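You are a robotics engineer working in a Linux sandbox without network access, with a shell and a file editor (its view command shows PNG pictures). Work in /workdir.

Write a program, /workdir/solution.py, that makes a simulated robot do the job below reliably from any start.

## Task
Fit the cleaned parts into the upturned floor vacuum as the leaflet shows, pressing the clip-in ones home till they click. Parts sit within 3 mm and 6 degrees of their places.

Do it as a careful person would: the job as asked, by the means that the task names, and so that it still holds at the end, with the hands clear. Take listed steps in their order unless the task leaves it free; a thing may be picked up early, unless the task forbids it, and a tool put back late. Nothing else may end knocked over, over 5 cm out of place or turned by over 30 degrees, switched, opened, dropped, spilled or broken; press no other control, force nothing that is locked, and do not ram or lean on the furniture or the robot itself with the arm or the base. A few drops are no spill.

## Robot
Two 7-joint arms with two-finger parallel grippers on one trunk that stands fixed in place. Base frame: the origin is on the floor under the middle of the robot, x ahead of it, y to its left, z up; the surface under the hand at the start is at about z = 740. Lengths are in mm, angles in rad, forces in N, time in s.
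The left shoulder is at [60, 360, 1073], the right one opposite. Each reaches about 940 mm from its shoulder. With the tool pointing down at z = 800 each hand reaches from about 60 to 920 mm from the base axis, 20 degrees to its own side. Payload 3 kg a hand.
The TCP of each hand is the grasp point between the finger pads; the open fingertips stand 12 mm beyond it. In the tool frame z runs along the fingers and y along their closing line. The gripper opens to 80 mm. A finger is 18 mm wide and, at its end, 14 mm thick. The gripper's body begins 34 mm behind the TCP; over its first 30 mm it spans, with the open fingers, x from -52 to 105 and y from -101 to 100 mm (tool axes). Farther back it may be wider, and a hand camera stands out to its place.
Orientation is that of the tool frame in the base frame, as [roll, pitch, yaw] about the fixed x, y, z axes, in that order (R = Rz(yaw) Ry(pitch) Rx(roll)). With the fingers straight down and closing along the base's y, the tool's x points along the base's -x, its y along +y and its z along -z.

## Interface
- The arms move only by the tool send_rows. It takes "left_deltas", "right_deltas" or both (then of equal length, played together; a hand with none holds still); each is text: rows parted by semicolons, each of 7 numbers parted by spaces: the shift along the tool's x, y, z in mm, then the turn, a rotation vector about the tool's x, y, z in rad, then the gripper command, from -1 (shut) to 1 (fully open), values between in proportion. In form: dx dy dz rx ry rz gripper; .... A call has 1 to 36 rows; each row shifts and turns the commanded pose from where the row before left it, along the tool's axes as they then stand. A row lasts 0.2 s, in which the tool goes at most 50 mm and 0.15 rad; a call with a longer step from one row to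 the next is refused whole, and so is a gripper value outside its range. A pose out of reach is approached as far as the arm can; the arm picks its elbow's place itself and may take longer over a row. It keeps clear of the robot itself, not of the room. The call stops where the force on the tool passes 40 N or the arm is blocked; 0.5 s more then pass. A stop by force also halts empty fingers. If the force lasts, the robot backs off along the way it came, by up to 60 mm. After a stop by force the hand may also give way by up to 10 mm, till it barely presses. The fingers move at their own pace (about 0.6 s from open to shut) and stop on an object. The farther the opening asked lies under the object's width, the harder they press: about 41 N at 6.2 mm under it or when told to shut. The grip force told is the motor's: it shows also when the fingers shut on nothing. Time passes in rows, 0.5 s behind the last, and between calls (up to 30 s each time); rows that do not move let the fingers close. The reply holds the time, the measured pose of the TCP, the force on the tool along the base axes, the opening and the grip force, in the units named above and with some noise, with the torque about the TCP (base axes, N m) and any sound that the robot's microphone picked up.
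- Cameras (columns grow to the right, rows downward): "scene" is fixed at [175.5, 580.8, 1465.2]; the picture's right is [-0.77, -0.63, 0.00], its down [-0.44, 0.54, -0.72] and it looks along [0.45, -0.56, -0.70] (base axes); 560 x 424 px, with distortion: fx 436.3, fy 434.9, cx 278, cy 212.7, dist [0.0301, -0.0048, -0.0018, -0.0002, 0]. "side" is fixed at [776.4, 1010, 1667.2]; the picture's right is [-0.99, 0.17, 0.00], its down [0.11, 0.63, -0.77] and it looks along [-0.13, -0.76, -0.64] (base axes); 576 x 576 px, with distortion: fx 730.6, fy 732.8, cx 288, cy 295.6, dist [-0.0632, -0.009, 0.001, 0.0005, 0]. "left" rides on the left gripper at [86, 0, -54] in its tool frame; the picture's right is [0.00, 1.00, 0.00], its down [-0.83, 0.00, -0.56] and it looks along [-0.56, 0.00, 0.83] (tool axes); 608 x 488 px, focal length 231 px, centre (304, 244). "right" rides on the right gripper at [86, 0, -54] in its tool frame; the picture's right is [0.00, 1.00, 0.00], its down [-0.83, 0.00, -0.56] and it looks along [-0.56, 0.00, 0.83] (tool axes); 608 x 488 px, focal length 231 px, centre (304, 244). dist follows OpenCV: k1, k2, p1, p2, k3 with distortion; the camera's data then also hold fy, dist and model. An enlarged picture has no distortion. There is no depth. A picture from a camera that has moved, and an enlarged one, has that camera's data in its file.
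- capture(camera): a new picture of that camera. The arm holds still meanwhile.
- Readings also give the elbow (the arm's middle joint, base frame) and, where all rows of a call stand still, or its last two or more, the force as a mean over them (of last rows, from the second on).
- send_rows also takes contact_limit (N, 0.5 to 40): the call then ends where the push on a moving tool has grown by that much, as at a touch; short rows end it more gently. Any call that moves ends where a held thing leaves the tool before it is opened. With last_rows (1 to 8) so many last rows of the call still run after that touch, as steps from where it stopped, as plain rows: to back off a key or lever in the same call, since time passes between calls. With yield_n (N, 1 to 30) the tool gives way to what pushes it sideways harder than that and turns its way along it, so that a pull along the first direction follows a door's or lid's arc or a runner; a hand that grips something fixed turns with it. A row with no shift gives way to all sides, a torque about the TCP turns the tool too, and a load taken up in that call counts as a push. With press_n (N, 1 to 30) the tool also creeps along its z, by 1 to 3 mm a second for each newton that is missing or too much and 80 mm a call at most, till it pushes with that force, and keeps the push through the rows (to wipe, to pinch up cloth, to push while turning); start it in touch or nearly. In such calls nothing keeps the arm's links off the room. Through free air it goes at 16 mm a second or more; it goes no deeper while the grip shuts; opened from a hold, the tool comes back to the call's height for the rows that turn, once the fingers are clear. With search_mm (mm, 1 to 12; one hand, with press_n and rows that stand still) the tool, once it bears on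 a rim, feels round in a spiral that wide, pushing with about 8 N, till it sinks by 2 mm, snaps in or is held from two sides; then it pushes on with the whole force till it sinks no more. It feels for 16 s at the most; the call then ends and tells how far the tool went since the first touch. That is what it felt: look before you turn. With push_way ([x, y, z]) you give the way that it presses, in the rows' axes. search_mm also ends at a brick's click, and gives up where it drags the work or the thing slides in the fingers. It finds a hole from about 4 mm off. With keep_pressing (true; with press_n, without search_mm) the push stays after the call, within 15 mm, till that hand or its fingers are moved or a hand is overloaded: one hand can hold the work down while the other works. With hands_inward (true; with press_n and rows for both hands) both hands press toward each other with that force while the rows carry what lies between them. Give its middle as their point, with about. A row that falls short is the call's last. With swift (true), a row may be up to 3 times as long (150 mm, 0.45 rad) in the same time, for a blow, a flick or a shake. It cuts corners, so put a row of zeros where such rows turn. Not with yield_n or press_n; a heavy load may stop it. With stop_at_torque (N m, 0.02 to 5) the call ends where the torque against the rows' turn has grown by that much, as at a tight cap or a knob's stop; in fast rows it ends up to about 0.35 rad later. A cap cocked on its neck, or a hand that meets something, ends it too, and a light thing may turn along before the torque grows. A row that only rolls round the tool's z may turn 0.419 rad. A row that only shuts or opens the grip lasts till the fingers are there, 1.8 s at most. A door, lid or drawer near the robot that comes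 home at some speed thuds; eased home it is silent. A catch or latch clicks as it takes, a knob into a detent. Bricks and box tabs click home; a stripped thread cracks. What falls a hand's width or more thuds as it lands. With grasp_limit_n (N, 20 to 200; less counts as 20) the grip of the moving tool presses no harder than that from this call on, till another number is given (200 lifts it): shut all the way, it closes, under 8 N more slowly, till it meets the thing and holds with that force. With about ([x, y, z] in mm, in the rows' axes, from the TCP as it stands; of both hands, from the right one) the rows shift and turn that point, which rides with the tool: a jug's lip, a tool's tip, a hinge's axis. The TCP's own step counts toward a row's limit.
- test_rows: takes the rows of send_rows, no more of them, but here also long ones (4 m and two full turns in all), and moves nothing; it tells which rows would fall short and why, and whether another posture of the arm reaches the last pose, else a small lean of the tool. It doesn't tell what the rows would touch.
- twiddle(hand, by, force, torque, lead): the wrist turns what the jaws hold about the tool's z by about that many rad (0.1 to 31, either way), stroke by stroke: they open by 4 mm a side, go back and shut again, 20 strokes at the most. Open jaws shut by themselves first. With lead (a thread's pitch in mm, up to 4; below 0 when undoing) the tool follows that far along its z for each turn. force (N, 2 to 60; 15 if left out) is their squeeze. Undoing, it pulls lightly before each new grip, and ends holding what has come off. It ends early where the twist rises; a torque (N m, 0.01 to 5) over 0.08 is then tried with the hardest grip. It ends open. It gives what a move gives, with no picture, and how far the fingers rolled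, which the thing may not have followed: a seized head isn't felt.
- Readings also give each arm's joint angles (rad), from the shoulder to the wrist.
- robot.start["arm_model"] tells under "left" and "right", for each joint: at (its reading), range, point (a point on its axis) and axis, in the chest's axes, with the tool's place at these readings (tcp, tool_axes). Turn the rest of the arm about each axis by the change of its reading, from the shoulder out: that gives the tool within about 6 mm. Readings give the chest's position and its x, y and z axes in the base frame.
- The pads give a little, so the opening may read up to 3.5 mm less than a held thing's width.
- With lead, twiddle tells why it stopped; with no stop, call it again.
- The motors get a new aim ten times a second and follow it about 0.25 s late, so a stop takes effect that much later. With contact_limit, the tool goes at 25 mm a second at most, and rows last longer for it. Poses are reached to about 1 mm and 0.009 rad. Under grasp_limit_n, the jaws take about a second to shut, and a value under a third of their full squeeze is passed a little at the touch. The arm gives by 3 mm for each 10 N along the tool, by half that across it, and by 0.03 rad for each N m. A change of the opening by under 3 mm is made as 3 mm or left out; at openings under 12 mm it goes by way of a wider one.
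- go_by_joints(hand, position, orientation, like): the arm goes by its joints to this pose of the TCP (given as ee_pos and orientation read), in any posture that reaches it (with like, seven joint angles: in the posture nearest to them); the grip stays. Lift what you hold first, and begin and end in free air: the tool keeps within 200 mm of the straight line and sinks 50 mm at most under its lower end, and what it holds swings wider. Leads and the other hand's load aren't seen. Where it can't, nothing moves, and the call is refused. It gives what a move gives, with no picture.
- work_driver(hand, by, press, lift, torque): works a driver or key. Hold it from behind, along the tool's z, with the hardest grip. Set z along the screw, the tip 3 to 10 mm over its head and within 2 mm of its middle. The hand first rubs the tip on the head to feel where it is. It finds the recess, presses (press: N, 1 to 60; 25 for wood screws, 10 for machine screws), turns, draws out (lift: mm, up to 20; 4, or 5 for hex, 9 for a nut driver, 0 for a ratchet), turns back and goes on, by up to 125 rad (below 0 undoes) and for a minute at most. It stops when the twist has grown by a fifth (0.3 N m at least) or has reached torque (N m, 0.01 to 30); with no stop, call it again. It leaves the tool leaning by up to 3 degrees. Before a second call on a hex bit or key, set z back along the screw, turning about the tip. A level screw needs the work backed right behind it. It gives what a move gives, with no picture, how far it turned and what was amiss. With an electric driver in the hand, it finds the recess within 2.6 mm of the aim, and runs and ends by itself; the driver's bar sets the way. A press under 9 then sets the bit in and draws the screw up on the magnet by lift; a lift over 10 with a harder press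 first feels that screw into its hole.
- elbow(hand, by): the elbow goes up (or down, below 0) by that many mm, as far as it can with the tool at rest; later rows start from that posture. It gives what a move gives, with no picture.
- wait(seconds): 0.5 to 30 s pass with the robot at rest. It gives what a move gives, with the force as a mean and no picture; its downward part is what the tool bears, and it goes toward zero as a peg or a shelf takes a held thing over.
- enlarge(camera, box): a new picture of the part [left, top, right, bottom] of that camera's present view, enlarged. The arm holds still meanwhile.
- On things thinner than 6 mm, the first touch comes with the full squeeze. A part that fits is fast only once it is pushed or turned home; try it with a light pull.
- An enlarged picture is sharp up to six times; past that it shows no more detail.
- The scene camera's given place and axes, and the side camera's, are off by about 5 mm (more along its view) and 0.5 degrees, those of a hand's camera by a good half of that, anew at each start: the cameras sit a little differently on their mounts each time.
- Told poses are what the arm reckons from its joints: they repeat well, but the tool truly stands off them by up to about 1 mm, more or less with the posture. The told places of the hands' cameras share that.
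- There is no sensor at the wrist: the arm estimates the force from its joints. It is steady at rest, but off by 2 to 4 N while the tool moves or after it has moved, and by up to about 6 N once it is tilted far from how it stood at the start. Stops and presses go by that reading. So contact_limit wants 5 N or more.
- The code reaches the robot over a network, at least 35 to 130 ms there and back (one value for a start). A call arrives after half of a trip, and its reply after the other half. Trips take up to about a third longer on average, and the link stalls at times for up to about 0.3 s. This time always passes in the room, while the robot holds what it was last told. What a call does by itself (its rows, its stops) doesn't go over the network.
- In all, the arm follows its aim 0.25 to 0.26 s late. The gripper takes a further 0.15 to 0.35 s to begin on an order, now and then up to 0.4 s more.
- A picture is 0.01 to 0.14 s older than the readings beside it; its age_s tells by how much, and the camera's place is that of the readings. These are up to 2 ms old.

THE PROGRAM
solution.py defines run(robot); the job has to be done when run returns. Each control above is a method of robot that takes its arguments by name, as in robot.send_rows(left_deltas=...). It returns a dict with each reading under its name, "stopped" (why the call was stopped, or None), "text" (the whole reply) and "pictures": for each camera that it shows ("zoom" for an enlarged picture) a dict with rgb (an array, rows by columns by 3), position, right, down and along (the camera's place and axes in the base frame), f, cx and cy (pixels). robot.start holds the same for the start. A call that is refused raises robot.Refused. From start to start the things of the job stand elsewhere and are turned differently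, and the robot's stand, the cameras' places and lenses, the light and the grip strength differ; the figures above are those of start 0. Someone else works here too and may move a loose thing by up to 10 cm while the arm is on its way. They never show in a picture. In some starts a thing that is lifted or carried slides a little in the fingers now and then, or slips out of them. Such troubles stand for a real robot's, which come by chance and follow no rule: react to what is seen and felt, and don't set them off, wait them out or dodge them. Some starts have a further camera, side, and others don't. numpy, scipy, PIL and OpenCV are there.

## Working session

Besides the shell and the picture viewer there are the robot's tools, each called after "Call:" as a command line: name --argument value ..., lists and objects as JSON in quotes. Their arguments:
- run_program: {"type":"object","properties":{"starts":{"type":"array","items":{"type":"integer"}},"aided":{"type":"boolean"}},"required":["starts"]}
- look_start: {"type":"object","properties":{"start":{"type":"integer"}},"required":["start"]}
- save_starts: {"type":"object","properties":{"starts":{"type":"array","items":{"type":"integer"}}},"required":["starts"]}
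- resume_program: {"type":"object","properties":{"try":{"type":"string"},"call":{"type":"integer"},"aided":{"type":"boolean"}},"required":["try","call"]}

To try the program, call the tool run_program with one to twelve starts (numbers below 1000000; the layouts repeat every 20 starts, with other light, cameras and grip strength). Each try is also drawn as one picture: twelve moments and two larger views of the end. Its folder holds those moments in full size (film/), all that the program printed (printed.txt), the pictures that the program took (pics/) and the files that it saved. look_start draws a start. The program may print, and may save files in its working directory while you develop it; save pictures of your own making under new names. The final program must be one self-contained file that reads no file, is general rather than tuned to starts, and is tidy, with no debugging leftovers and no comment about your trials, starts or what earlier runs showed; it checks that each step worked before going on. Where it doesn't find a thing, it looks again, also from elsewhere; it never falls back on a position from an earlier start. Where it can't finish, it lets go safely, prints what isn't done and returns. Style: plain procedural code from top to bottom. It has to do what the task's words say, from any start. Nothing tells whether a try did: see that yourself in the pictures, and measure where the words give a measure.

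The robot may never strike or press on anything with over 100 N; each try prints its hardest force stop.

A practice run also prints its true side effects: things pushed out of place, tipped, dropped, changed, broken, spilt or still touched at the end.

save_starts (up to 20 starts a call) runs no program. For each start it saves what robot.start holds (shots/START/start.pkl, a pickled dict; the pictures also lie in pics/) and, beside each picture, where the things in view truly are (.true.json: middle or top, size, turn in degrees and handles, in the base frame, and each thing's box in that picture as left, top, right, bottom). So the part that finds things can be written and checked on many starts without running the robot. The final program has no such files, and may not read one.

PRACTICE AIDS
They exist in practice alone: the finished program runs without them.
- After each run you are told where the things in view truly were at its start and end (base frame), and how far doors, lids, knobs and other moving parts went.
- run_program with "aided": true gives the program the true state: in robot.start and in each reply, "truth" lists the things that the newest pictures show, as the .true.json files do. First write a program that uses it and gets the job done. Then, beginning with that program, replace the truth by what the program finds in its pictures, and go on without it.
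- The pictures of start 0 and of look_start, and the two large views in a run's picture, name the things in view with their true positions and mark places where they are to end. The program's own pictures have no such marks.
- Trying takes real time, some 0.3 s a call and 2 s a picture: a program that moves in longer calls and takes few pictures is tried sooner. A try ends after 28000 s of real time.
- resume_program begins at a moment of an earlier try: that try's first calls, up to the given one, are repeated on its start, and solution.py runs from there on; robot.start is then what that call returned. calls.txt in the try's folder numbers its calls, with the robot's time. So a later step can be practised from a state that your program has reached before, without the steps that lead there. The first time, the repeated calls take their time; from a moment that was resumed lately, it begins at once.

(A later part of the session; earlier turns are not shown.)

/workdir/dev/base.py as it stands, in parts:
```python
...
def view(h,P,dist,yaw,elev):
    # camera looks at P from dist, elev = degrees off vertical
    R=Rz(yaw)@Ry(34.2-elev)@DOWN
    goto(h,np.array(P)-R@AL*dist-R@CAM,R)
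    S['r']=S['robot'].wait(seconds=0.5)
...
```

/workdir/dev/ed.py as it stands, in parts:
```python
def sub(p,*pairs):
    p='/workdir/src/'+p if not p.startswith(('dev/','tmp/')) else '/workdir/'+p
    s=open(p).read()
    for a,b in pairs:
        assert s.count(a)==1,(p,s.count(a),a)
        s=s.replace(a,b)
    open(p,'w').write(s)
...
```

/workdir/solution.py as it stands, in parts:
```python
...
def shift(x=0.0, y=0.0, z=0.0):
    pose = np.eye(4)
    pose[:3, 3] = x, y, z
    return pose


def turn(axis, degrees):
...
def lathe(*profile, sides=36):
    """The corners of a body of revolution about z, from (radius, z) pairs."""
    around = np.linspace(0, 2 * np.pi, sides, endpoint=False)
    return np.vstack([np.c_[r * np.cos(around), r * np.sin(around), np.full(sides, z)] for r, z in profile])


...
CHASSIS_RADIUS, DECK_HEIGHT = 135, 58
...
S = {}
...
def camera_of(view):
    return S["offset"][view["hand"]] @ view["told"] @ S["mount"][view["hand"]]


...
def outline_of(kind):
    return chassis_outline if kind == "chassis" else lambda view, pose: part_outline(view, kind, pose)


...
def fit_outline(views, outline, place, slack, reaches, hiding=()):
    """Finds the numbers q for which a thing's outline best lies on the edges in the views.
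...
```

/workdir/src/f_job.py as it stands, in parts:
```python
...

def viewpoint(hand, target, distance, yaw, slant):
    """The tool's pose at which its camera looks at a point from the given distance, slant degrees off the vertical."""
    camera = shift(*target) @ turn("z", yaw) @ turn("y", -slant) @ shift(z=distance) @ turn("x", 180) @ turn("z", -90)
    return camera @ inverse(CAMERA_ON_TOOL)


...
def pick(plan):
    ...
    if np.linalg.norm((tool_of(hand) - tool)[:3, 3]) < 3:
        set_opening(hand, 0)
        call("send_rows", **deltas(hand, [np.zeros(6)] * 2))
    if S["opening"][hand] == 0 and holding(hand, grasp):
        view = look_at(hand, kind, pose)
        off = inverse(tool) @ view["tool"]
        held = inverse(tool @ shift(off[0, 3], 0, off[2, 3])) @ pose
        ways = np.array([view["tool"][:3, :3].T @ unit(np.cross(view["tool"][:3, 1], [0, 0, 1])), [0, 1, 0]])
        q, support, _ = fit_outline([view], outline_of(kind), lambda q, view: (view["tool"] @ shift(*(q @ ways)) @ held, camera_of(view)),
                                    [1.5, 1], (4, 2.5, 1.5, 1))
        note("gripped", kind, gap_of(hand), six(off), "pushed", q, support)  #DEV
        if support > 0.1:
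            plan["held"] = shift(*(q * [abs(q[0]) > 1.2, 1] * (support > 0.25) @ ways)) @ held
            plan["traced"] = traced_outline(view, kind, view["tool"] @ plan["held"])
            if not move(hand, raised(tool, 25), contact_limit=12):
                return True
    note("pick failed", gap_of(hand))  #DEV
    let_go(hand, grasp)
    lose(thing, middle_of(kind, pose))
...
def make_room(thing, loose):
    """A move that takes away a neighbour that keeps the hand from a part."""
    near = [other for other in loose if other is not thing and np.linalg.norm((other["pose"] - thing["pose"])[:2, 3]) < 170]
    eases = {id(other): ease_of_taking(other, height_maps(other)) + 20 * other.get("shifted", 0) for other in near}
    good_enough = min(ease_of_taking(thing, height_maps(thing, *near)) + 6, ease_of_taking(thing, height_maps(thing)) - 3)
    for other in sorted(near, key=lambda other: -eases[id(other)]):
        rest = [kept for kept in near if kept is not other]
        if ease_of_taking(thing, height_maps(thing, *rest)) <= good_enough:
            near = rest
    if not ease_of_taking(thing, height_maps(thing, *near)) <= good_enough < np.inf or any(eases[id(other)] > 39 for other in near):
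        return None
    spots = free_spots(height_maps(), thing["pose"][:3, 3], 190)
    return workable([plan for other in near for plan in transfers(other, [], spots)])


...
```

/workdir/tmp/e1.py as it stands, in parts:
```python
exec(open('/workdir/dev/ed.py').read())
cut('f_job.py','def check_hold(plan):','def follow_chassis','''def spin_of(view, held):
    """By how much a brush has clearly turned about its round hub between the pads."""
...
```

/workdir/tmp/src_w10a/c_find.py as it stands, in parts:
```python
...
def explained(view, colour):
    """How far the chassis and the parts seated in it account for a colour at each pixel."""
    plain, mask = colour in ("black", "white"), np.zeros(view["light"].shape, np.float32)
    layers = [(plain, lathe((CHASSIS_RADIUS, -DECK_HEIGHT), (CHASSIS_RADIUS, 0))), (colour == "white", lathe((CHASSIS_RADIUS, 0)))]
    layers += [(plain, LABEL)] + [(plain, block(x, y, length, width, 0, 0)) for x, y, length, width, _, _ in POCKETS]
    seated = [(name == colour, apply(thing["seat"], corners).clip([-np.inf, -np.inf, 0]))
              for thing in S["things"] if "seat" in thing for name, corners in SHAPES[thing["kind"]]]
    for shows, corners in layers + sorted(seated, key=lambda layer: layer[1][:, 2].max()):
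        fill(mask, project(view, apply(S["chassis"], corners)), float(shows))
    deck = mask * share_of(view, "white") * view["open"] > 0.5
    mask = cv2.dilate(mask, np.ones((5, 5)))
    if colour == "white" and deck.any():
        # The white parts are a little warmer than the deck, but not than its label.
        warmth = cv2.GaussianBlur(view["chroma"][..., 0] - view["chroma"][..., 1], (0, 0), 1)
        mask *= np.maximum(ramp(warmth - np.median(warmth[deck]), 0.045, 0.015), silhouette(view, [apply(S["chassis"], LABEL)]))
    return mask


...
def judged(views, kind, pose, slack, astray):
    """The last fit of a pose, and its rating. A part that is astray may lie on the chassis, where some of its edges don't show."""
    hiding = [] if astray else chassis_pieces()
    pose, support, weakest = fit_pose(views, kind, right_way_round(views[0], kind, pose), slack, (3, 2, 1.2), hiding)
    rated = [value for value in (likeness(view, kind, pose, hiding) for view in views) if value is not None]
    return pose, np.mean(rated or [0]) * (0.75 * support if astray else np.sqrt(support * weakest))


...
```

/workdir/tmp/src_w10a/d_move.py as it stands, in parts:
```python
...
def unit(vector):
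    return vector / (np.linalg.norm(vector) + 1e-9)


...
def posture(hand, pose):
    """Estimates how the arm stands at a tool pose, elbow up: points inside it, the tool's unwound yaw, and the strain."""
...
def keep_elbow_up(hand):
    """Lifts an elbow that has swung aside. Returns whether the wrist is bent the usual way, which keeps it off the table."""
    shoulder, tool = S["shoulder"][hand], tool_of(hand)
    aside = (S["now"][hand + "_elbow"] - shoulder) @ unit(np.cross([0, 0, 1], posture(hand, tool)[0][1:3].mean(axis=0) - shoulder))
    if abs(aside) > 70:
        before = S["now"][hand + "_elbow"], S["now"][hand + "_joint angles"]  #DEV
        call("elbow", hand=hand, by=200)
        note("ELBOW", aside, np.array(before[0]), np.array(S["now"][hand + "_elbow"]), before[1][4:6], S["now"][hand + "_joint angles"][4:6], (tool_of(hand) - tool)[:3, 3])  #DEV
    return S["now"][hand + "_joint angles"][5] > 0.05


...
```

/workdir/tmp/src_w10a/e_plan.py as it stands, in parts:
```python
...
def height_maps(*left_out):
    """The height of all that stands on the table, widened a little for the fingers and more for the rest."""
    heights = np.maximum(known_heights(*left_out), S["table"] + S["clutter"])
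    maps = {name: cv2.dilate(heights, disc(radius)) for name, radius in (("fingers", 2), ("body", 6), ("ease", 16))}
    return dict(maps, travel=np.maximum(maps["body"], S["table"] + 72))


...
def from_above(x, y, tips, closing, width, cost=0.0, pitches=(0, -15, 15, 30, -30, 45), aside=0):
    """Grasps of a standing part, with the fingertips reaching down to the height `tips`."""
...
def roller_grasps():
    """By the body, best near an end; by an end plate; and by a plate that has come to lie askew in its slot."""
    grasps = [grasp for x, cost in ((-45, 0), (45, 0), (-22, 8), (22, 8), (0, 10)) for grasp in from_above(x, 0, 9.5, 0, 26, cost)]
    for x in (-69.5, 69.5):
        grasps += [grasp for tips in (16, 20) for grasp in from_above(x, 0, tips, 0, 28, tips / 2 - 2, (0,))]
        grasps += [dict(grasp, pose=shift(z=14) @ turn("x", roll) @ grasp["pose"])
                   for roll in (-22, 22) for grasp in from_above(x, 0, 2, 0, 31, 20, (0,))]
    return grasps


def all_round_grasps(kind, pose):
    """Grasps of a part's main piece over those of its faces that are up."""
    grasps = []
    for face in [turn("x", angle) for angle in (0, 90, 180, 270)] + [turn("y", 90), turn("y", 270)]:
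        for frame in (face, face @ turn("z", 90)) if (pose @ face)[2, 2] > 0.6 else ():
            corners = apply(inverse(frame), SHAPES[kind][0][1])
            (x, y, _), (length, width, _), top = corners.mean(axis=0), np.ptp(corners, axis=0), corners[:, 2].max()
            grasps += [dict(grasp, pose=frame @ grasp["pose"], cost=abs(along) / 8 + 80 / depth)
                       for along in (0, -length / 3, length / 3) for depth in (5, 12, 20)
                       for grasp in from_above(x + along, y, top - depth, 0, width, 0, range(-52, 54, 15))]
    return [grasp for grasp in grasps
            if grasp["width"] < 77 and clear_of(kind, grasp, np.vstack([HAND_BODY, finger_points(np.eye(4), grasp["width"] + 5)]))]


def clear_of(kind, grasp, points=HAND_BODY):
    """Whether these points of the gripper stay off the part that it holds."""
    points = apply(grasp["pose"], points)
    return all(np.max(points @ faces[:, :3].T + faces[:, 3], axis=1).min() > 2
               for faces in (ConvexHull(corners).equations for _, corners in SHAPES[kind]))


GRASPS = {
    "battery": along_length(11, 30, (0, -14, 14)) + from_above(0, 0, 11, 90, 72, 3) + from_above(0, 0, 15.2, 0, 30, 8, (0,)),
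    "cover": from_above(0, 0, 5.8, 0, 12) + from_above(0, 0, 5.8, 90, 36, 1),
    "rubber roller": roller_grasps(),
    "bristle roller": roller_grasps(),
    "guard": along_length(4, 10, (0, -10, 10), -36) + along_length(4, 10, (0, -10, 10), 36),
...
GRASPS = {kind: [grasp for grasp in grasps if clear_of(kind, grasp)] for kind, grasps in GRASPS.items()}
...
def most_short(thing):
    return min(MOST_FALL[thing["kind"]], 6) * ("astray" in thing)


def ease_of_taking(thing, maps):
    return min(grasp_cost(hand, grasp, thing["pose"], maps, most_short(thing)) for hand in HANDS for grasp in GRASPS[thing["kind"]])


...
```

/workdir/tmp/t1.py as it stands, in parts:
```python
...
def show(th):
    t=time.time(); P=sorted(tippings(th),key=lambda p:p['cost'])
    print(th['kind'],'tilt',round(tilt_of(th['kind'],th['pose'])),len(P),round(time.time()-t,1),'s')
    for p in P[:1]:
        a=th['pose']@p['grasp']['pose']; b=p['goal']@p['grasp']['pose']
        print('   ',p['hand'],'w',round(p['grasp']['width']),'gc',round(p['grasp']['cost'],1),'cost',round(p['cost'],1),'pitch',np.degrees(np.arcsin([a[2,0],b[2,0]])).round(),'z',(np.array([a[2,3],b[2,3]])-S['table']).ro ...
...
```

```bash
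cd /workdir; sed -n '175,$p' src/e_plan.py | grep -v "#DEV"
```

```text
GRASPS = {
    "battery": along_length(11, 30, (0, -14, 14)) + from_above(0, 0, 11, 90, 72, 3) + from_above(0, 0, 15.2, 0, 30, 8, (0,)),
    "cover": from_above(0, 0, 5.8, 0, 12) + from_above(0, 0, 5.8, 90, 36, 1),
    "rubber roller": roller_grasps(),
    "bristle roller": roller_grasps(),
    "guard": along_length(4, 10, (0, -10, 10), -36) + along_length(4, 10, (0, -10, 10), 36),
    "cup": along_length(32, 50, (0, -18, 18)) + from_above(13.6, 0, 30, 90, 2.6, 4),
    "filter": from_above(0, 0, 25, 0, 42) + from_above(0, 0, 25, 90, 39),
    "lid": along_length(5.8, 50, (0, -16, 16)),
    "wheel": from_above(0, 0, 38, 90, 17) + from_the_side(8, 24, 76)
    + while_lying("wheel", from_above(-10, 0, 12, 0, 76) + from_above(-10, 0, 21, 0, 76, 6) + from_above(0, 0, 12, 90, 60.6, 2)),
    "brush": [dict(grasp, pose=turn("z", arm) @ grasp["pose"]) for arm in (0, 120, 240)
              for grasp in from_above(6.5, 0, 3.5, 0, 24, 0, (0, -15, 15, 30, -30, 45, -48))],
    "caster": from_the_side(5.5, 26, 24) + while_lying("caster", from_above(4, 0, 5, 0, 24) + [
        grasp for x, closing, width in ((2, 0, 24), (2, 28, 27), (2, -28, 27), (0, 60, 33), (0, -60, 33), (0, 90, 35))
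        for aside in (0, -5, 5) for grasp in from_above(x, 0, 4, closing, width, 12 + 2 * abs(aside), (0, -15, 15, 32, -32, 48), aside)]),
}
GRASPS = {kind: [grasp for grasp in grasps if clear_of(kind, grasp)] for kind, grasps in GRASPS.items()}
# Where the fingertips press on a part: the spots along it, the height of its top, the hand's turns and its opening.
PRESSES = {kind: [[press for closing in closings for press in from_above(x, 0, top, closing, width, 0, (0,))] for x in spots]
           for kind, spots, top, closings, width in (
               ("battery", [0], 21, (0, 90), 0), ("cover", [0], 14, (0, 90), 0),
               ("rubber roller", [-69.5, 69.5], 28, (0, 90), 0), ("bristle roller", [-69.5, 69.5], 28, (0, 90), 0),
               ("guard", [0], 12, (0,), 58), ("cup", [0], 43.3, (0,), 36), ("filter", [0], 35.5, (0, 90), 0),
               ("lid", [0], 12.8, (0, 90), 0), ("wheel", [0], 59.7, (0, 90), 0), ("brush", [0], 16, (0, 60, 120), 0),
               ("caster", [0], 34.5, (0, 60, 120), 0))}
# How far above its seat a part begins to enter it, and how far it may slide down once it is let go.
ENTRY = {"battery": 21.5, "cover": 3, "rubber roller": 24, "bristle roller": 24, "guard": 3, "cup": 35.5, "filter": 41.6,
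         "lid": 5, "wheel": 34, "brush": 8, "caster": 13}
MOST_FALL = {"battery": 17, "cover": 2, "rubber roller": 20, "bristle roller": 20, "guard": 1.5, "cup": 8, "filter": 20,
             "lid": 2, "wheel": 9, "brush": 2, "caster": 5}
# The way along the chassis' y from the divider between the rollers to each roller's outer wall.
OUTWARD = {"rubber roller": 1, "bristle roller": -1}
CLIP_IN = ("cover", "guard", "lid", "wheel", "brush", "caster")


def opening_for(grasp, spare):
    return min(grasp["width"] + 2 * spare, 80)


def shortfall(tool, grasp, maps, spare=3):
    """How far above a pose the hand has to stay so that its open fingers touch nothing."""
    return max(0.0, 1 - headroom(maps["fingers"], finger_points(tool, opening_for(grasp, spare))))


def grasp_cost(hand, grasp, pose, maps, allowance):
    """How awkward it is to hold a part so at this pose; on the chassis the hand may stop short of it."""
    tool = pose @ grasp["pose"]
    if tool[2, 2] > -0.5 or abs(tool[2, 1]) > 0.65:
        return np.inf
    short = shortfall(tool, grasp, maps, 3 if allowance else 5)
    if short > allowance:
        return np.inf
    tool = raised(tool, short)
    joints, _, strain = posture(hand, tool)
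    body = body_points(tool, joints)
    if strain == np.inf or headroom(maps["body"], body) < 4:
        return np.inf
    crowding = np.clip(12 - headroom(maps["ease"], body), 0, 12) / 4
    crowding += 0 if allowance else 2 * (headroom(maps["body"], finger_points(tool, opening_for(grasp, 5))) < 1)
    return strain + crowding + grasp["cost"] / 2 + short / 5 + 15 * abs(tool[2, 1])


def most_short(thing):
    return min(MOST_FALL[thing["kind"]], 6) * ("astray" in thing)


def ease_of_taking(thing, maps):
    return min(grasp_cost(hand, grasp, thing["pose"], maps, most_short(thing)) for hand in HANDS for grasp in GRASPS[thing["kind"]])


def room_below(maps, height):
    """For each cell of the plan, the distance to the nearest thing that stands higher than this over the table."""
    return cv2.distanceTransform((maps["fingers"] < S["table"] + height).astype(np.uint8), cv2.DIST_L2, 5) * CELL


def free_spots(maps, near, apart_by=0):
    """Roomy places on the mat, the handiest to a point first."""
    room = room_below(maps, 3)
    inland = cv2.distanceTransform(S["mat"], cv2.DIST_L2, 5) * CELL
    reach = np.min([abs(np.linalg.norm(PLAN - S["shoulder"][hand][:2], axis=2) - 520) for hand in HANDS], axis=0)
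    distance = np.linalg.norm(PLAN - near[:2], axis=2)
    score = np.minimum(room, 150) - np.clip(reach - 60, 0, None) / 2 - distance / 10 - near_edge(PLAN[..., 0]) / 3
    score[(inland < 65) | (room < 45) | (distance < apart_by)] = -np.inf
    spots = []
    while len(spots) < 5 and score.max() > -np.inf:
        spots.append(PLAN.reshape(-1, 2)[np.argmax(score)])
        score[np.linalg.norm(PLAN - spots[-1], axis=2) < 90] = -np.inf
    return spots


def stops_at(spots, kind, rests, maps):
    """The poses at these spots in which a part, resting in one of these ways, has room."""
    outline = outline_points(kind)
    stops = [shift(*spot, S["table"]) @ turn("z", yaw) @ rest for spot in spots for rest in rests for yaw in range(0, 360, 30)]
    return [stop for stop in stops if headroom(maps["body"], apply(stop, outline)) > -2]


def failures(hand, grasp):
    return sum(hand == other and alike(grasp["pose"], grip, 10) for other, grip in S["failed"])


def transfers(thing, seats, spots=()):
    """The first moves of the ways that bring a part to a seat, by way of the spots if need be; with no seats, to a spot."""
    kind, maps = thing["kind"], height_maps(thing)
    holds = [(hand, grasp) for hand in HANDS for grasp in GRASPS[kind]]
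    stops = stops_at(spots, kind, resting_poses(kind), maps)
    poses = [thing["pose"]] + seats + stops
    shorts = [most_short(thing)] + [MOST_FALL[kind]] * len(seats) + [0] * len(stops)
    cost = np.array([[grasp_cost(hand, grasp, pose, maps, short) for hand, grasp in holds] for pose, short in zip(poses, shorts)])
    cost[1 + len(seats):] += np.reshape([near_edge(stop[0, 3]) / 30 for stop in stops], (-1, 1))
    legs = np.min(cost[:, None] + cost[None], axis=2) + 10
    onward = np.array([np.inf] + [0.0] * len(seats) + [np.inf if seats else 0.0] * len(stops))
    for _ in range(3):
        onward[1:] = np.minimum(onward, np.min(legs + onward, axis=1))[1:]
    bias = [0.5 * (hand != S["active"]) + 4 * failures(hand, grasp) for hand, grasp in holds]
    total = cost[0] + cost + onward[:, None] + bias
    return [{"thing": thing, "hand": holds[hold][0], "grasp": holds[hold][1], "goal": poses[index],
             "seated": index <= len(seats), "cost": total[index, hold]}
            for index, hold in zip(*np.unravel_index(np.argsort(total, axis=None)[:300], total.shape))
            if total[index, hold] < np.inf]


def tippings(thing):
    """Ways to turn a tumbled part about the fingers' closing line and set it down so that it settles nearer to upright."""
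    kind, pose, maps = thing["kind"], thing["pose"], height_maps(thing)
    spots, plans = free_spots(maps, pose[:3, 3])[:2], []
    for grasp in all_round_grasps(kind, pose):
        costs = {hand: grasp_cost(hand, grasp, pose, maps, 0) + 4 * failures(hand, grasp) for hand in HANDS}
        for angle in (-110, -100, -90, 90, 100, 110) if min(costs.values()) < np.inf else ():
            tool = pose @ grasp["pose"] @ turn("y", angle)
            if tool[2, 2] < -0.5:
                lean = rested(kind, tool @ inverse(grasp["pose"]))
                tilt = tilt_of(kind, lean)
                # A part that is left on its side is righted most easily if its top points to the robot's left or right.
                plans += [{"thing": thing, "hand": hand, "grasp": grasp, "goal": stop, "seated": False, "tip": True,
                           "cost": cost + grasp_cost(hand, grasp, stop, maps, 0) + tilt * (1 + abs(stop[0, 2]) / 12)}
                          for stop in stops_at(spots, kind, [lean], maps) for hand, cost in costs.items() if cost < np.inf]
    return [plan for plan in plans if plan["cost"] < np.inf]


def presses_on(spot, pose, cost):
    """The closed fingertips set on a spot of a part, upright and leaning to all sides."""
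    leans = [np.eye(4)] + [turn("z", way) @ turn("y", lean) @ turn("z", -way) for way in range(0, 360, 45) for lean in (15, 30, 45)]
    presses = []
    for tool in (turn("z", yaw) @ lean @ DOWN for yaw in range(0, 360, 15) for lean in leans):
        tips = apply(tool, block(0, 0, 16, 26, 12, 12))
        lowest = tips[tips[:, 2] < tips[:, 2].min() + 0.1].mean(axis=0)
        presses.append({"pose": inverse(pose) @ shift(*(spot - lowest)) @ tool, "width": 0, "cost": cost + 30 * (1 + tool[2, 2])})
    return presses


def drags(thing):
    """Ways to draw a part that can't be taken where it lies to where it can, with the fingertips pressed on its top."""
    kind, pose, maps = thing["kind"], thing["pose"], height_maps(thing)
    tops = [piece[piece[:, 2] > piece[:, 2].max() - 0.3] for piece in pieces_at(kind, pose)]
    top = max(tops, key=lambda top: top[0, 2] - np.linalg.norm((top.mean(axis=0) - middle_of(kind, pose))[:2]) / 8)
    middle, nearest = top.mean(axis=0), top[np.argmin(top[:, 0])]
    presses = presses_on(middle, pose, 0) + presses_on(nearest + 8 * unit(middle - nearest), pose, 10)
    holds = sorted(((grasp_cost(hand, press, pose, maps, 0), hand, press) for hand in HANDS for press in presses),
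                   key=lambda hold: hold[0])
    outline, plans = apply(pose, outline_points(kind)), []
    room = np.minimum(room_below(maps, 45), 130) * cv2.erode(cv2.dilate(S["mat"], np.ones((1, 61), np.uint8)), disc(30))
    for length in (30, 60, 100):
        for way in (apply(turn("z", yaw), [length, 0, 0]) for yaw in range(0, 360, 20)):
            path = [shift(*(way * share)) for share in np.linspace(0, 1, length // 10 + 1)]
            clear = [headroom(maps["fingers"], apply(step, outline)) > -3 for step in path]
            space = room[tuple(cells_of(middle + way).astype(int))]
            if not all(clear[1:]) or not space:
                continue
            ease = min(ease_of_taking(dict(thing, pose=path[-1] @ pose), maps), 60) + length / 20
            hold = next((hold for hold in holds[:40] if hold[0] < np.inf and all(
                grasp_cost(hold[1], hold[2], step @ pose, maps, 0) < np.inf for step in path[::-2])), None)
            if hold:
                plans.append({"thing": thing, "hand": hold[1], "grasp": hold[2], "goal": path[-1] @ pose, "seated": False,
                              "drag": True, "cost": ease + hold[0] - space / 10})
    return plans


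def outline_points(kind):
    """Points all over the boxes round a part's pieces."""
    return np.vstack([skin(*zip(corners.min(axis=0), corners.max(axis=0)), 8) for _, corners in SHAPES[kind]])
```

```bash
cd /workdir; cp solution.py tmp/pre_wrap.py; cat > tmp/e2.py <<'EOF'
exec(open('/workdir/dev/ed.py').read())
sub('c_find.py',
('''    layers = [(plain, lathe((CHASSIS_RADIUS, -DECK_HEIGHT), (CHASSIS_RADIUS, 0))), (colour == "white", lathe((CHASSIS_RADIUS, 0)))]''',
 '''    layers = [(plain, lathe((CHASSIS_RADIUS, -DECK_HEIGHT), (CHASSIS_RADIUS, 0))),
              (colour == "white", lathe((CHASSIS_RADIUS, 0)))]'''),
('''A part that is astray may lie on the chassis, where some of its edges don't show.''','''A part that is astray may lie on the chassis, which hides some edges.'''))
sub('d_move.py',
('''    aside = (S["now"][hand + "_elbow"] - shoulder) @ unit(np.cross([0, 0, 1], posture(hand, tool)[0][1:3].mean(axis=0) - shoulder))
''','''    wrist = posture(hand, tool)[0][1:3].mean(axis=0)
    aside = (S["now"][hand + "_elbow"] - shoulder) @ unit(np.cross([0, 0, 1], wrist - shoulder))
'''))
sub('e_plan.py',
('''(22, 8), (0, 10)) for grasp in from_above(x, 0, 9.5, 0, 26, cost)]''','''(22, 8), (0, 10))
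              for grasp in from_above(x, 0, 9.5, 0, 26, cost)]'''),
('''    return [grasp for grasp in grasps
            if grasp["width"] < 77 and clear_of(''','''    return [grasp for grasp in grasps if grasp["width"] < 77
            and clear_of('''),
('''        for aside in (0, -5, 5) for grasp in from_above(x, 0, 4''','''        for aside in (0, -5, 5)
        for grasp in from_above(x, 0, 4'''),
('''most_short(thing)) for hand in HANDS for grasp in GRASPS[thing["kind"]])''','''most_short(thing))
               for hand in HANDS for grasp in GRASPS[thing["kind"]])'''),
('''turn("z", -way) for way in range(0, 360, 45) for lean in (15, 30, 45)]''','''turn("z", -way)
                           for way in range(0, 360, 45) for lean in (15, 30, 45)]'''))
sub('f_job.py',
('''fit_outline([view], outline_of(kind), lambda q, view: (view["tool"] @ shift(*(q @ ways)) @ held, camera_of(view)),
''','''fit_outline([view], outline_of(kind),
                                    lambda q, view: (view["tool"] @ shift(*(q @ ways)) @ held, camera_of(view)),
'''),
('''    if not ease_of_taking(thing, height_maps(thing, *near)) <= good_enough < np.inf or any(eases[id(other)] > 39 for other in near):
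''','''    helps = ease_of_taking(thing, height_maps(thing, *near)) <= good_enough < np.inf
    if not helps or any(eases[id(other)] > 39 for other in near):
'''))
s=open('/workdir/src/f_job.py').read(); print(s.count('viewpoint(hand, ')); open('/workdir/src/f_job.py','w').write(s.replace('viewpoint(hand, ','viewpoint('))
EOF
python3 tmp/e2.py; grep -n "viewpoint" src/*.py dev/*.py | cut -c1-150; python3 dev/build.py final; python3 tmp/lint.py; diff tmp/pre_wrap.py solution.py | grep -c '^>' ; grep -n -i -E "DEV|debug|trial|start [0-9]|open\(|print\(|note\(" solution.py; grep -n "#" solution.py | grep -v -- "-----" | cut -c1-170
```

```text
4
src/f_job.py:49:def viewpoint(target, distance, yaw, slant):
src/f_job.py:57:    return travel(hand, viewpoint((x, y, S["table"] + 400), 0, 0, 10 + (x - 300) / 18))
src/f_job.py:66:        if travel(hand, viewpoint(centre, distance, azimuth + swing, slant)):
src/f_job.py:129:                if travel(hand, lifted_clear(hand, viewpoint(aim, 130 + radius, azimuth + swing, slant), maps), maps):
dev/rec_survey.py:9:            ok=travel(hand, viewpoint(hand, (x, side * y, 1140), 0, 0, 10 + (x - 300) / 18))
1892 lines
unused []
dups {'GRASPS'}
undefined {'sides'}
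S keys once []
23
613:    found, region = [], region & (1 - footprint(chassis_pieces(), 4)) & ~S["leaflet"]
717:def footprint(pieces, margin=0):
1377:        own = footprint(pieces_at(thing["kind"], thing["pose"]))
1378:        if thing["kind"] in missing_kinds() and np.sum(own & footprint(others())) < 0.2 * own.sum():
1387:    found = sightings(views, kind, footprint([near + lathe((150, 0))]))
1892:    print("All parts are fitted." if done == len(STEPS) else "Not fitted: " + ", ".join(step[0] for step in STEPS[done:]))
104:# The hollows in the deck: middle, length, width, and the heights of rim and floor.
108:# The leaflet's order: the part, where it sits in the chassis or the cup, and how many turns of it look alike.
346:    slack = np.r_[slack, 0.3]  # the last number lets the outline grow or shrink a little
532:        # The white parts are a little warmer than the deck, but not than its label.
837:    # A wrist that is bent only sideways is apt to flip on the way there.
919:    # The told places of tool and camera disagree by a millimetre or so; all is reckoned from the camera's.
1116:# Where the fingertips press on a part: the spots along it, the height of its top, the hand's turns and its opening.
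1124:# How far above its seat a part begins to enter it, and how far it may slide down once it is let go.
1129:# The way along the chassis' y from the divider between the rollers to each roller's outer wall.
1233:                # A part that is left on its side is righted most easily if its top points to the robot's left or right.
1683:            # The slot for the cup's divider is hidden under the lid, so the other way round is tried next.
1771:        # A part that is home shows how far the fingertips truly reach.
```

```bash
cd /workdir; cp solution.py tmp/final_040.py; ls runs/038_start199 | head -20
```

```text
calls.txt
film
film.png
joints.pkl
log.txt
pics
printed.txt
solution.py
state.pkl
views.pkl
```

Call:
run_program --starts '[201,203,204,205,206,207,208]'

```text
start 201: the program ran to its end; ended at 915 s after 633 calls; force stops 0; side effects: none; picture: runs/040_start201/film.png
truly, at the start (base frame, mm): floor vacuum chassis middle [522.0, 166.0, 773.0], turned -91.0 degrees; bristle roller middle [315.0, 171.0, 754.0], turned -97.0 degrees; rubber roller middle [362.0, 347.0, 754.0], turned -169.0 degrees; battery pack middle [539.0, -31.0, 750.0], turned -87.0 degrees; dust cup middle [371.0, -77.0, 762.0], turned -91.0 degrees; pleated filter middle [305.0, -166.0, 757.0], turned 174.0 degrees; brush guard middle [478.0, 440.0, 746.0], turned 178.0 degrees; wheel unit middle [632.0, 422.0, 755.0], turned -67.0 degrees; wheel unit middle [337.0, 438.0, 755.0], turned -30.0 degrees; battery cover middle [543.0, -215.0, 747.0], turned -95.0 degrees; ball caster middle [292.0, -81.0, 752.0], turned 113.0 degrees; corner brush middle [632.0, -33.0, 748.0], turned -62.0 degrees; corner brush middle [719.0, -188.0, 748.0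], turned 123.0 degrees; dust cup lid middle [463.0, -62.0, 746.0], turned -96.0 degrees; caster stand middle [449.0, -205.0, 749.0], turned -90.0 degrees; red label bottle middle [529.0, -350.0, 800.0], turned -90.0 degrees
truly, at the end (base frame, mm): floor vacuum chassis middle [522.0, 166.0, 773.0], turned -91.0 degrees; bristle roller middle [514.0, 167.0, 785.0], turned -91.0 degrees; rubber roller middle [546.0, 166.0, 785.0], turned 88.0 degrees; battery pack middle [459.0, 168.0, 784.0], turned -91.0 degrees; dust cup middle [607.0, 164.0, 784.0], turned -91.0 degrees; pleated filter middle [606.0, 128.0, 783.0], turned -91.0 degrees; brush guard middle [530.0, 166.0, 801.0], turned 89.0 degrees; wheel unit middle [533.0, 270.0, 794.0], turned 89.0 degrees; wheel unit middle [528.0, 62.0, 794.0], turned -91.0 degrees; battery cover middle [458.0, 168.0, 802.0], turned -91.0 degrees; ball caster middle [409.0, 169.0, 803.0], turned 149.0 degrees; corner brush middle [442.0, 78.0, 806.0], turned -91.0 degrees; corner brush middle [439.0, 254.0, 806.0], turned 148.0 degrees; dust cup lid middle [607.0, 164.0, 809.0], turned -91.0 degrees; yellow label bottle middle [444.0, -920.0, 800.0], turned -90.0 degrees
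All parts are fitted.

start 203: the program ran to its end; ended at 1168 s after 767 calls; force stops 0; side effects: none; picture: runs/040_start203/film.png
truly, at the start (base frame, mm): floor vacuum chassis middle [416.0, 87.0, 773.0], turned 0.0 degrees; bristle roller middle [339.0, 393.0, 754.0], turned 130.0 degrees; rubber roller middle [444.0, 379.0, 754.0], turned -87.0 degrees; battery pack middle [607.0, 7.0, 750.0], turned -1.0 degrees; dust cup middle [380.0, -169.0, 762.0], turned -90.0 degrees; pleated filter middle [318.0, -118.0, 757.0], turned 6.0 degrees; brush guard middle [524.0, 365.0, 746.0], turned -90.0 degrees; wheel unit middle [612.0, 161.0, 755.0], turned -78.0 degrees; wheel unit middle [625.0, 293.0, 755.0], turned -25.0 degrees; battery cover middle [548.0, -236.0, 747.0], turned -81.0 degrees; ball caster middle [460.0, -311.0, 752.0], turned 145.0 degrees; corner brush middle [619.0, -104.0, 748.0], turned -70.0 degrees; corner brush middle [740.0, -239.0, 748.0], turned -150.0 degrees; dust cup lid middle [452.0, -131.0, 746.0], turned -92.0 degrees; red label bottle middle [529.0, -400.0, 800.0], turned -90.0 degrees; caster stand middle [449.0, -255.0, 749.0], turned -90.0 degrees
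truly, at the end (base frame, mm): floor vacuum chassis middle [416.0, 87.0, 773.0], turned 0.0 degrees; bristle roller middle [417.0, 79.0, 785.0], turned 179.0 degrees; rubber roller middle [416.0, 111.0, 785.0], turned 0.0 degrees; battery pack middle [415.0, 23.0, 784.0], turned -1.0 degrees; dust cup middle [417.0, 171.0, 784.0], turned 0.0 degrees; pleated filter middle [452.0, 171.0, 783.0], turned 0.0 degrees; brush guard middle [416.0, 95.0, 801.0], turned 0.0 degrees; wheel unit middle [520.0, 94.0, 794.0], turned 0.0 degrees; wheel unit middle [312.0, 95.0, 794.0], turned 180.0 degrees; battery cover middle [416.0, 23.0, 802.0], turned 0.0 degrees; ball caster middle [415.0, -26.0, 803.0], turned -47.0 degrees; corner brush middle [493.0, 16.0, 806.0], turned 120.0 degrees; corner brush middle [342.0, 9.0, 806.0], turned -1.0 degrees; dust cup lid middle [417.0, 171.0, 809.0], turned -1.0 degrees; green label bottle middle [444.0, -480.0, 800.0], turned -90.0 degrees
All parts are fitted.

start 204: the program ran to its end; ended at 1103 s after 726 calls; force stops 1, the hardest at 40 N; side effects: none; picture: runs/040_start204/film.png
truly, at the start (base frame, mm): floor vacuum chassis middle [489.0, -60.0, 773.0], turned -90.0 degrees; bristle roller middle [359.0, 236.0, 754.0], turned 105.0 degrees; rubber roller middle [432.0, 207.0, 754.0], turned -87.0 degrees; battery pack middle [564.0, -265.0, 750.0], turned -93.0 degrees; dust cup middle [339.0, -408.0, 762.0], turned 20.0 degrees; pleated filter middle [360.0, -289.0, 757.0], turned -157.0 degrees; brush guard middle [518.0, 245.0, 746.0], turned -84.0 degrees; wheel unit middle [671.0, 221.0, 755.0], turned -148.0 degrees; wheel unit middle [709.0, 342.0, 755.0], turned -20.0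 degrees; battery cover middle [543.0, -404.0, 747.0], turned -85.0 degrees; ball caster middle [622.0, -248.0, 752.0], turned -5.0 degrees; corner brush middle [643.0, -334.0, 748.0], turned 103.0 degrees; corner brush middle [779.0, -366.0, 748.0], turned -68.0 degrees; dust cup lid middle [459.0, -279.0, 746.0], turned -88.0 degrees; caster stand middle [449.0, -405.0, 749.0], turned -90.0 degrees; leaflet middle [793.0, -60.0, 873.0], turned -90.0 degrees
truly, at the end (base frame, mm): floor vacuum chassis middle [489.0, -62.0, 773.0], turned -87.0 degrees; bristle roller middle [482.0, -63.0, 785.0], turned 93.0 degrees; rubber roller middle [514.0, -62.0, 785.0], turned -87.0 degrees; battery pack middle [426.0, -66.0, 784.0], turned 92.0 degrees; dust cup middle [575.0, -58.0, 784.0], turned -87.0 degrees; pleated filter middle [576.0, -93.0, 783.0], turned -86.0 degrees; brush guard middle [497.0, -62.0, 801.0], turned -87.0 degrees; wheel unit middle [492.0, 42.0, 794.0], turned -87.0 degrees; wheel unit middle [502.0, -166.0, 794.0], turned -87.0 degrees; battery cover middle [426.0, -66.0, 802.0], turned -87.0 degrees; ball caster middle [377.0, -68.0, 803.0], turned 150.0 degrees; corner brush middle [400.0, 20.0, 806.0], turned 151.0 degrees; corner brush middle [423.0, -144.0, 806.0], turned 32.0 degrees; dust cup lid middle [575.0, -58.0, 809.0], turned -87.0 degrees; green label bottle middle [444.0, -630.0, 800.0], turned -90.0 degrees; trigger head middle [427.0, -545.0, 772.0], turned 0.0 degrees
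All parts are fitted.

start 205: the program ran to its end; ended at 1085 s after 698 calls; force stops 1, the hardest at 40 N; side effects: none; picture: runs/040_start205/film.png
truly, at the start (base frame, mm): floor vacuum chassis middle [426.0, 106.0, 773.0], turned -168.0 degrees; bristle roller middle [411.0, 400.0, 754.0], turned -81.0 degrees; rubber roller middle [479.0, 367.0, 754.0], turned -90.0 degrees; battery pack middle [651.0, 48.0, 750.0], turned 6.0 degrees; dust cup middle [370.0, -161.0, 762.0], turned -65.0 degrees; pleated filter middle [523.0, -323.0, 757.0], turned 112.0 degrees; brush guard middle [624.0, 418.0, 746.0], turned 15.0 degrees; wheel unit middle [655.0, 145.0, 755.0], turned -141.0 degrees; wheel unit middle [789.0, 399.0, 755.0], turned 7.0 degrees; battery cover middle [615.0, -268.0, 747.0], turned -93.0 degrees; ball caster middle [794.0, -179.0, 752.0], turned 42.0 degrees; corner brush middle [668.0, -124.0, 748.0], turned -178.0 degrees; corner brush middle [714.0, -236.0, 748.0], turned 3.0 degrees; dust cup lid middle [525.0, -128.0, 746.0], turned 5.0 degrees; caster stand middle [499.0, -255.0, 749.0], turned -90.0 degrees; trigger head middle [477.0, -395.0, 772.0], turned 0.0 degrees
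truly, at the end (base frame, mm): floor vacuum chassis middle [426.0, 104.0, 773.0], turned -168.0 degrees; bristle roller middle [425.0, 112.0, 785.0], turned 12.0 degrees; rubber roller middle [432.0, 81.0, 785.0], turned 12.0 degrees; dust cup middle [444.0, 21.0, 784.0], turned -168.0 degrees; pleated filter middle [408.0, 14.0, 783.0], turned 12.0 degrees; brush guard middle [428.0, 96.0, 801.0], turned 12.0 degrees; wheel unit middle [530.0, 118.0, 794.0], turned 12.0 degrees; wheel unit middle [326.0, 75.0, 794.0], turned -168.0 degrees; battery cover middle [413.0, 167.0, 802.0], turned 12.0 degrees; ball caster middle [403.0, 215.0, 803.0], turned 63.0 degrees; corner brush middle [332.0, 171.0, 806.0], turned 72.0 degrees; corner brush middle [496.0, 191.0, 806.0], turned -48.0 degrees; dust cup lid middle [444.0, 21.0, 809.0], turned -168.0 degrees
All parts are fitted.

start 206: the program ran to its end; ended at 989 s after 660 calls; force stops 3, the hardest at 40 N; side effects: none; picture: runs/040_start206/film.png
truly, at the start (base frame, mm): floor vacuum chassis middle [592.0, 93.0, 773.0], turned -91.0 degrees; bristle roller middle [408.0, 358.0, 754.0], turned 80.0 degrees; rubber roller middle [481.0, 346.0, 754.0], turned -88.0 degrees; battery pack middle [570.0, -136.0, 750.0], turned -78.0 degrees; dust cup middle [390.0, -141.0, 762.0], turned -166.0 degrees; pleated filter middle [379.0, -34.0, 757.0], turned -12.0 degrees; brush guard middle [603.0, 402.0, 746.0], turned -96.0 degrees; wheel unit middle [732.0, 429.0, 755.0], turned 159.0 degrees; wheel unit middle [668.0, 246.0, 755.0], turned -172.0 degrees; battery cover middle [602.0, -257.0, 747.0], turned 4.0 degrees; ball caster middle [368.0, -272.0, 752.0], turned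 170.0 degrees; corner brush middle [660.0, -145.0, 748.0], turned -68.0 degrees; corner brush middle [819.0, -254.0, 748.0], turned -92.0 degrees; dust cup lid middle [501.0, -129.0, 746.0], turned -85.0 degrees; leaflet middle [843.0, 90.0, 873.0], turned -90.0 degrees; red label bottle middle [579.0, -400.0, 800.0], turned -90.0 degrees
truly, at the end (base frame, mm): floor vacuum chassis middle [591.0, 93.0, 773.0], turned -91.0 degrees; bristle roller middle [583.0, 94.0, 785.0], turned 89.0 degrees; rubber roller middle [616.0, 92.0, 785.0], turned -91.0 degrees; battery pack middle [528.0, 95.0, 784.0], turned 89.0 degrees; dust cup middle [676.0, 92.0, 784.0], turned -91.0 degrees; pleated filter middle [676.0, 57.0, 783.0], turned 90.0 degrees; brush guard middle [599.0, 93.0, 801.0], turned -91.0 degrees; wheel unit middle [597.0, -11.0, 794.0], turned 89.0 degrees; wheel unit middle [601.0, 197.0, 794.0], turned -91.0 degrees; battery cover middle [527.0, 94.0, 802.0], turned 89.0 degrees; ball caster middle [478.0, 95.0, 803.0], turned 90.0 degrees; corner brush middle [505.0, 17.0, 806.0], turned 149.0 degrees; corner brush middle [507.0, 181.0, 806.0], turned 149.0 degrees; dust cup lid middle [676.0, 92.0, 809.0], turned -91.0 degrees
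All parts are fitted.

start 207: the program ran to its end; ended at 1239 s after 857 calls; force stops 0; side effects: none; picture: runs/040_start207/film.png
truly, at the start (base frame, mm): floor vacuum chassis middle [470.0, -69.0, 773.0], turned 178.0 degrees; bristle roller middle [451.0, 203.0, 754.0], turned -77.0 degrees; rubber roller middle [365.0, 231.0, 754.0], turned 89.0 degrees; battery pack middle [569.0, -327.0, 750.0], turned -141.0 degrees; dust cup middle [424.0, -285.0, 762.0], turned -90.0 degrees; pleated filter middle [353.0, -289.0, 757.0], turned -68.0 degrees; brush guard middle [558.0, 245.0, 746.0], turned 82.0 degrees; wheel unit middle [818.0, 216.0, 755.0], turned -92.0 degrees; wheel unit middle [678.0, 123.0, 755.0], turned 153.0 degrees; battery cover middle [624.0, -436.0, 747.0], turned 81.0 degrees; ball caster middle [649.0, -284.0, 752.0], turned -79.0 degrees; corner brush middle [678.0, -199.0, 748.0], turned -10.0 degrees; corner brush middle [744.0, -397.0, 748.0], turned -15.0 degrees; dust cup lid middle [369.0, -420.0, 746.0], turned -42.0 degrees; caster stand middle [499.0, -405.0, 749.0], turned -90.0 degrees; trigger head middle [477.0, -545.0, 772.0], turned 0.0 degrees
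truly, at the end (base frame, mm): floor vacuum chassis middle [471.0, -69.0, 773.0], turned 178.0 degrees; bristle roller middle [471.0, -60.0, 785.0], turned -2.0 degrees; rubber roller middle [470.0, -93.0, 785.0], turned -2.0 degrees; battery pack middle [474.0, -5.0, 784.0], turned 177.0 degrees; dust cup middle [468.0, -153.0, 784.0], turned 178.0 degrees; pleated filter middle [433.0, -152.0, 783.0], turned -2.0 degrees; brush guard middle [470.0, -77.0, 801.0], turned 178.0 degrees; wheel unit middle [366.0, -73.0, 794.0], turned 178.0 degrees; wheel unit middle [574.0, -81.0, 794.0], turned -2.0 degrees; battery cover middle [473.0, -5.0, 802.0], turned -2.0 degrees; ball caster middle [475.0, 44.0, 803.0], turned 83.0 degrees; corner brush middle [396.0, 19.0, 806.0], turned 57.0 degrees; corner brush middle [560.0, 13.0, 806.0], turned 58.0 degrees; dust cup lid middle [468.0, -153.0, 809.0], turned 178.0 degrees; green label bottle middle [494.0, -630.0, 800.0], turned -90.0 degrees; trigger head middle [477.0, -545.0, 772.0], turned 0.0 degrees
All parts are fitted.

start 208: the program ran to its end; ended at 1040 s after 680 calls; force stops 0; side effects: none; picture: runs/040_start208/film.png
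truly, at the start (base frame, mm): floor vacuum chassis middle [567.0, -52.0, 773.0], turned -95.0 degrees; bristle roller middle [410.0, 229.0, 754.0], turned -63.0 degrees; rubber roller middle [497.0, 185.0, 754.0], turned -93.0 degrees; battery pack middle [571.0, -287.0, 750.0], turned -91.0 degrees; dust cup middle [432.0, -287.0, 762.0], turned -84.0 degrees; pleated filter middle [403.0, -398.0, 757.0], turned 42.0 degrees; brush guard middle [573.0, 243.0, 746.0], turned -89.0 degrees; wheel unit middle [673.0, 234.0, 755.0], turned -13.0 degrees; wheel unit middle [814.0, 207.0, 755.0], turned 3.0 degrees; battery cover middle [600.0, -400.0, 747.0], turned -90.0 degrees; ball caster middle [346.0, -265.0, 752.0], turned 23.0 degrees; corner brush middle [671.0, -279.0, 748.0], turned -82.0 degrees; corner brush middle [694.0, -431.0, 748.0], turned -69.0 degrees; dust cup lid middle [512.0, -292.0, 746.0], turned -88.0 degrees; caster stand middle [499.0, -405.0, 749.0], turned -90.0 degrees; trigger head middle [477.0, -545.0, 772.0], turned 0.0 degrees
truly, at the end (base frame, mm): floor vacuum chassis middle [567.0, -52.0, 773.0], turned -95.0 degrees; bristle roller middle [559.0, -50.0, 785.0], turned -95.0 degrees; rubber roller middle [592.0, -54.0, 785.0], turned -95.0 degrees; dust cup middle [652.0, -59.0, 784.0], turned -95.0 degrees; pleated filter middle [648.0, -94.0, 783.0], turned 85.0 degrees; brush guard middle [575.0, -52.0, 801.0], turned -95.0 degrees; wheel unit middle [584.0, 51.0, 794.0], turned -95.0 degrees; wheel unit middle [566.0, -156.0, 794.0], turned -95.0 degrees; battery cover middle [503.0, -46.0, 802.0], turned -95.0 degrees; ball caster middle [455.0, -42.0, 803.0], turned -156.0 degrees; corner brush middle [475.0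, -122.0, 806.0], turned 145.0 degrees; corner brush middle [496.0, 29.0, 806.0], turned -95.0 degrees; dust cup lid middle [652.0, -59.0, 809.0], turned -95.0 degrees; green label bottle middle [494.0, -630.0, 800.0], turned -90.0 degrees; trigger head middle [477.0, -545.0, 772.0], turned 0.0 degrees
All parts are fitted.
```

```bash
cd /workdir; cmp solution.py tmp/final_040.py && echo same
cat > tmp/chk.py <<'EOF'
# usage: lines "start: C x y yaw; kind x y z yaw; ..." -> worst offset and turn from the seats
import sys,numpy as np
SEAT={'bat':([(0,-64)],784,180),'cov':([(0,-64)],802,180),'rub':([(0,24.25)],785,180),'bri':([(0,-8.25)],785,180),'gua':([(0,8)],801,180),
'cup':([(0,85)],784,360),'fil':([(35.8,85)],783,180),'lid':([(0,85)],809,360),'whe':([(-104,8),(104,8)],794,180),'cas':([(0,-113)],803,1e-9),'bru':([(-82,-78),(82,-78)],806,120)}
for l in sys.stdin:
    if not l.strip(): continue
    n,r=l.split(':'); P=[p.split() for p in r.split(';')]; cx,cy,ca=map(float,P[0][1:]); out=[]
    c,s=np.cos(np.radians(ca)),np.sin(np.radians(ca))
    for k,x,y,z,a in P[1:]:
        x,y,z,a=map(float,(x,y,z,a))
        if k=='bru': x-=8.5*np.cos(np.radians(a)); y-=8.5*np.sin(np.radians(a))
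        u,v=c*(x-cx)+s*(y-cy),-s*(x-cx)+c*(y-cy); pl,z0,m=SEAT[k]
        out.append((min(np.hypot(u-p,v-q) for p,q in pl),abs(z-z0),abs((a-ca+m/2)%m-m/2),k))
    print(n,len(out),'parts; worst xy %.1f (%s), z %.0f, turn %.0f'%(max(out)[0],max(out)[3],max(o[1] for o in out),max(o[2] for o in out)))
EOF
python3 tmp/chk.py <<'EOF'
201: C 522 166 -91; bri 514 167 785 -91; rub 546 166 785 88; bat 459 168 784 -91; cup 607 164 784 -91; fil 606 128 783 -91; gua 530 166 801 89; whe 533 270 794 89; whe 528 62 794 -91; cov 458 168 802 -91; cas 409 169 803 149; bru 442 78 806 -91; bru 439 254 806 148; lid 607 164 809 -91
203: C 416 87 0; bri 417 79 785 179; rub 416 111 785 0; bat 415 23 784 -1; cup 417 171 784 0; fil 452 171 783 0; gua 416 95 801 0; whe 520 94 794 0; whe 312 95 794 180; cov 416 23 802 0; cas 415 -26 803 -47; bru 493 16 806 120; bru 342 9 806 -1; lid 417 171 809 -1
204: C 489 -62 -87; bri 482 -63 785 93; rub 514 -62 785 -87; bat 426 -66 784 92; cup 575 -58 784 -87; fil 576 -93 783 -86; gua 497 -62 801 -87; whe 492 42 794 -87; whe 502 -166 794 -87; cov 426 -66 802 -87; cas 377 -68 803 150; bru 400 20 806 151; bru 423 -144 806 32; lid 575 -58 809 -87
205: C 426 104 -168; bri 425 112 785 12; rub 432 81 785 12; cup 444 21 784 -168; fil 408 14 783 12; gua 428 96 801 12; whe 530 118 794 12; whe 326 75 794 -168; cov 413 167 802 12; cas 403 215 803 63; bru 332 171 806 72; bru 496 191 806 -48; lid 444 21 809 -168
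206: C 591 93 -91; bri 583 94 785 89; rub 616 92 785 -91; bat 528 95 784 89; cup 676 92 784 -91; fil 676 57 783 90; gua 599 93 801 -91; whe 597 -11 794 89; whe 601 197 794 -91; cov 527 94 802 89; cas 478 95 803 90; bru 505 17 806 149; bru 507 181 806 149; lid 676 92 809 -91
207: C 471 -69 178; bri 471 -60 785 -2; rub 470 -93 785 -2; bat 474 -5 784 177; cup 468 -153 784 178; fil 433 -152 783 -2; gua 470 -77 801 178; whe 366 -73 794 178; whe 574 -81 794 -2; cov 473 -5 802 -2; cas 475 44 803 83; bru 396 19 806 57; bru 560 13 806 58; lid 468 -153 809 178
208: C 567 -52 -95; bri 559 -50 785 -95; rub 592 -54 785 -95; cup 652 -59 784 -95; fil 648 -94 783 85; gua 575 -52 801 -95; whe 584 51 794 -95; whe 566 -156 794 -95; cov 503 -46 802 -95; cas 455 -42 803 -156; bru 475 -122 806 145; bru 496 29 806 -95; lid 652 -59 809 -95
EOF
```

```text
same
201 13 parts; worst xy 1.3 (bat), z 0, turn 1
203 13 parts; worst xy 1.4 (lid), z 0, turn 1
204 13 parts; worst xy 1.5 (rub), z 0, turn 2
205 12 parts; worst xy 1.2 (rub), z 0, turn 0
206 13 parts; worst xy 1.4 (fil), z 0, turn 1
207 13 parts; worst xy 1.0 (fil), z 0, turn 1
208 12 parts; worst xy 1.3 (bri), z 0, turn 0
```

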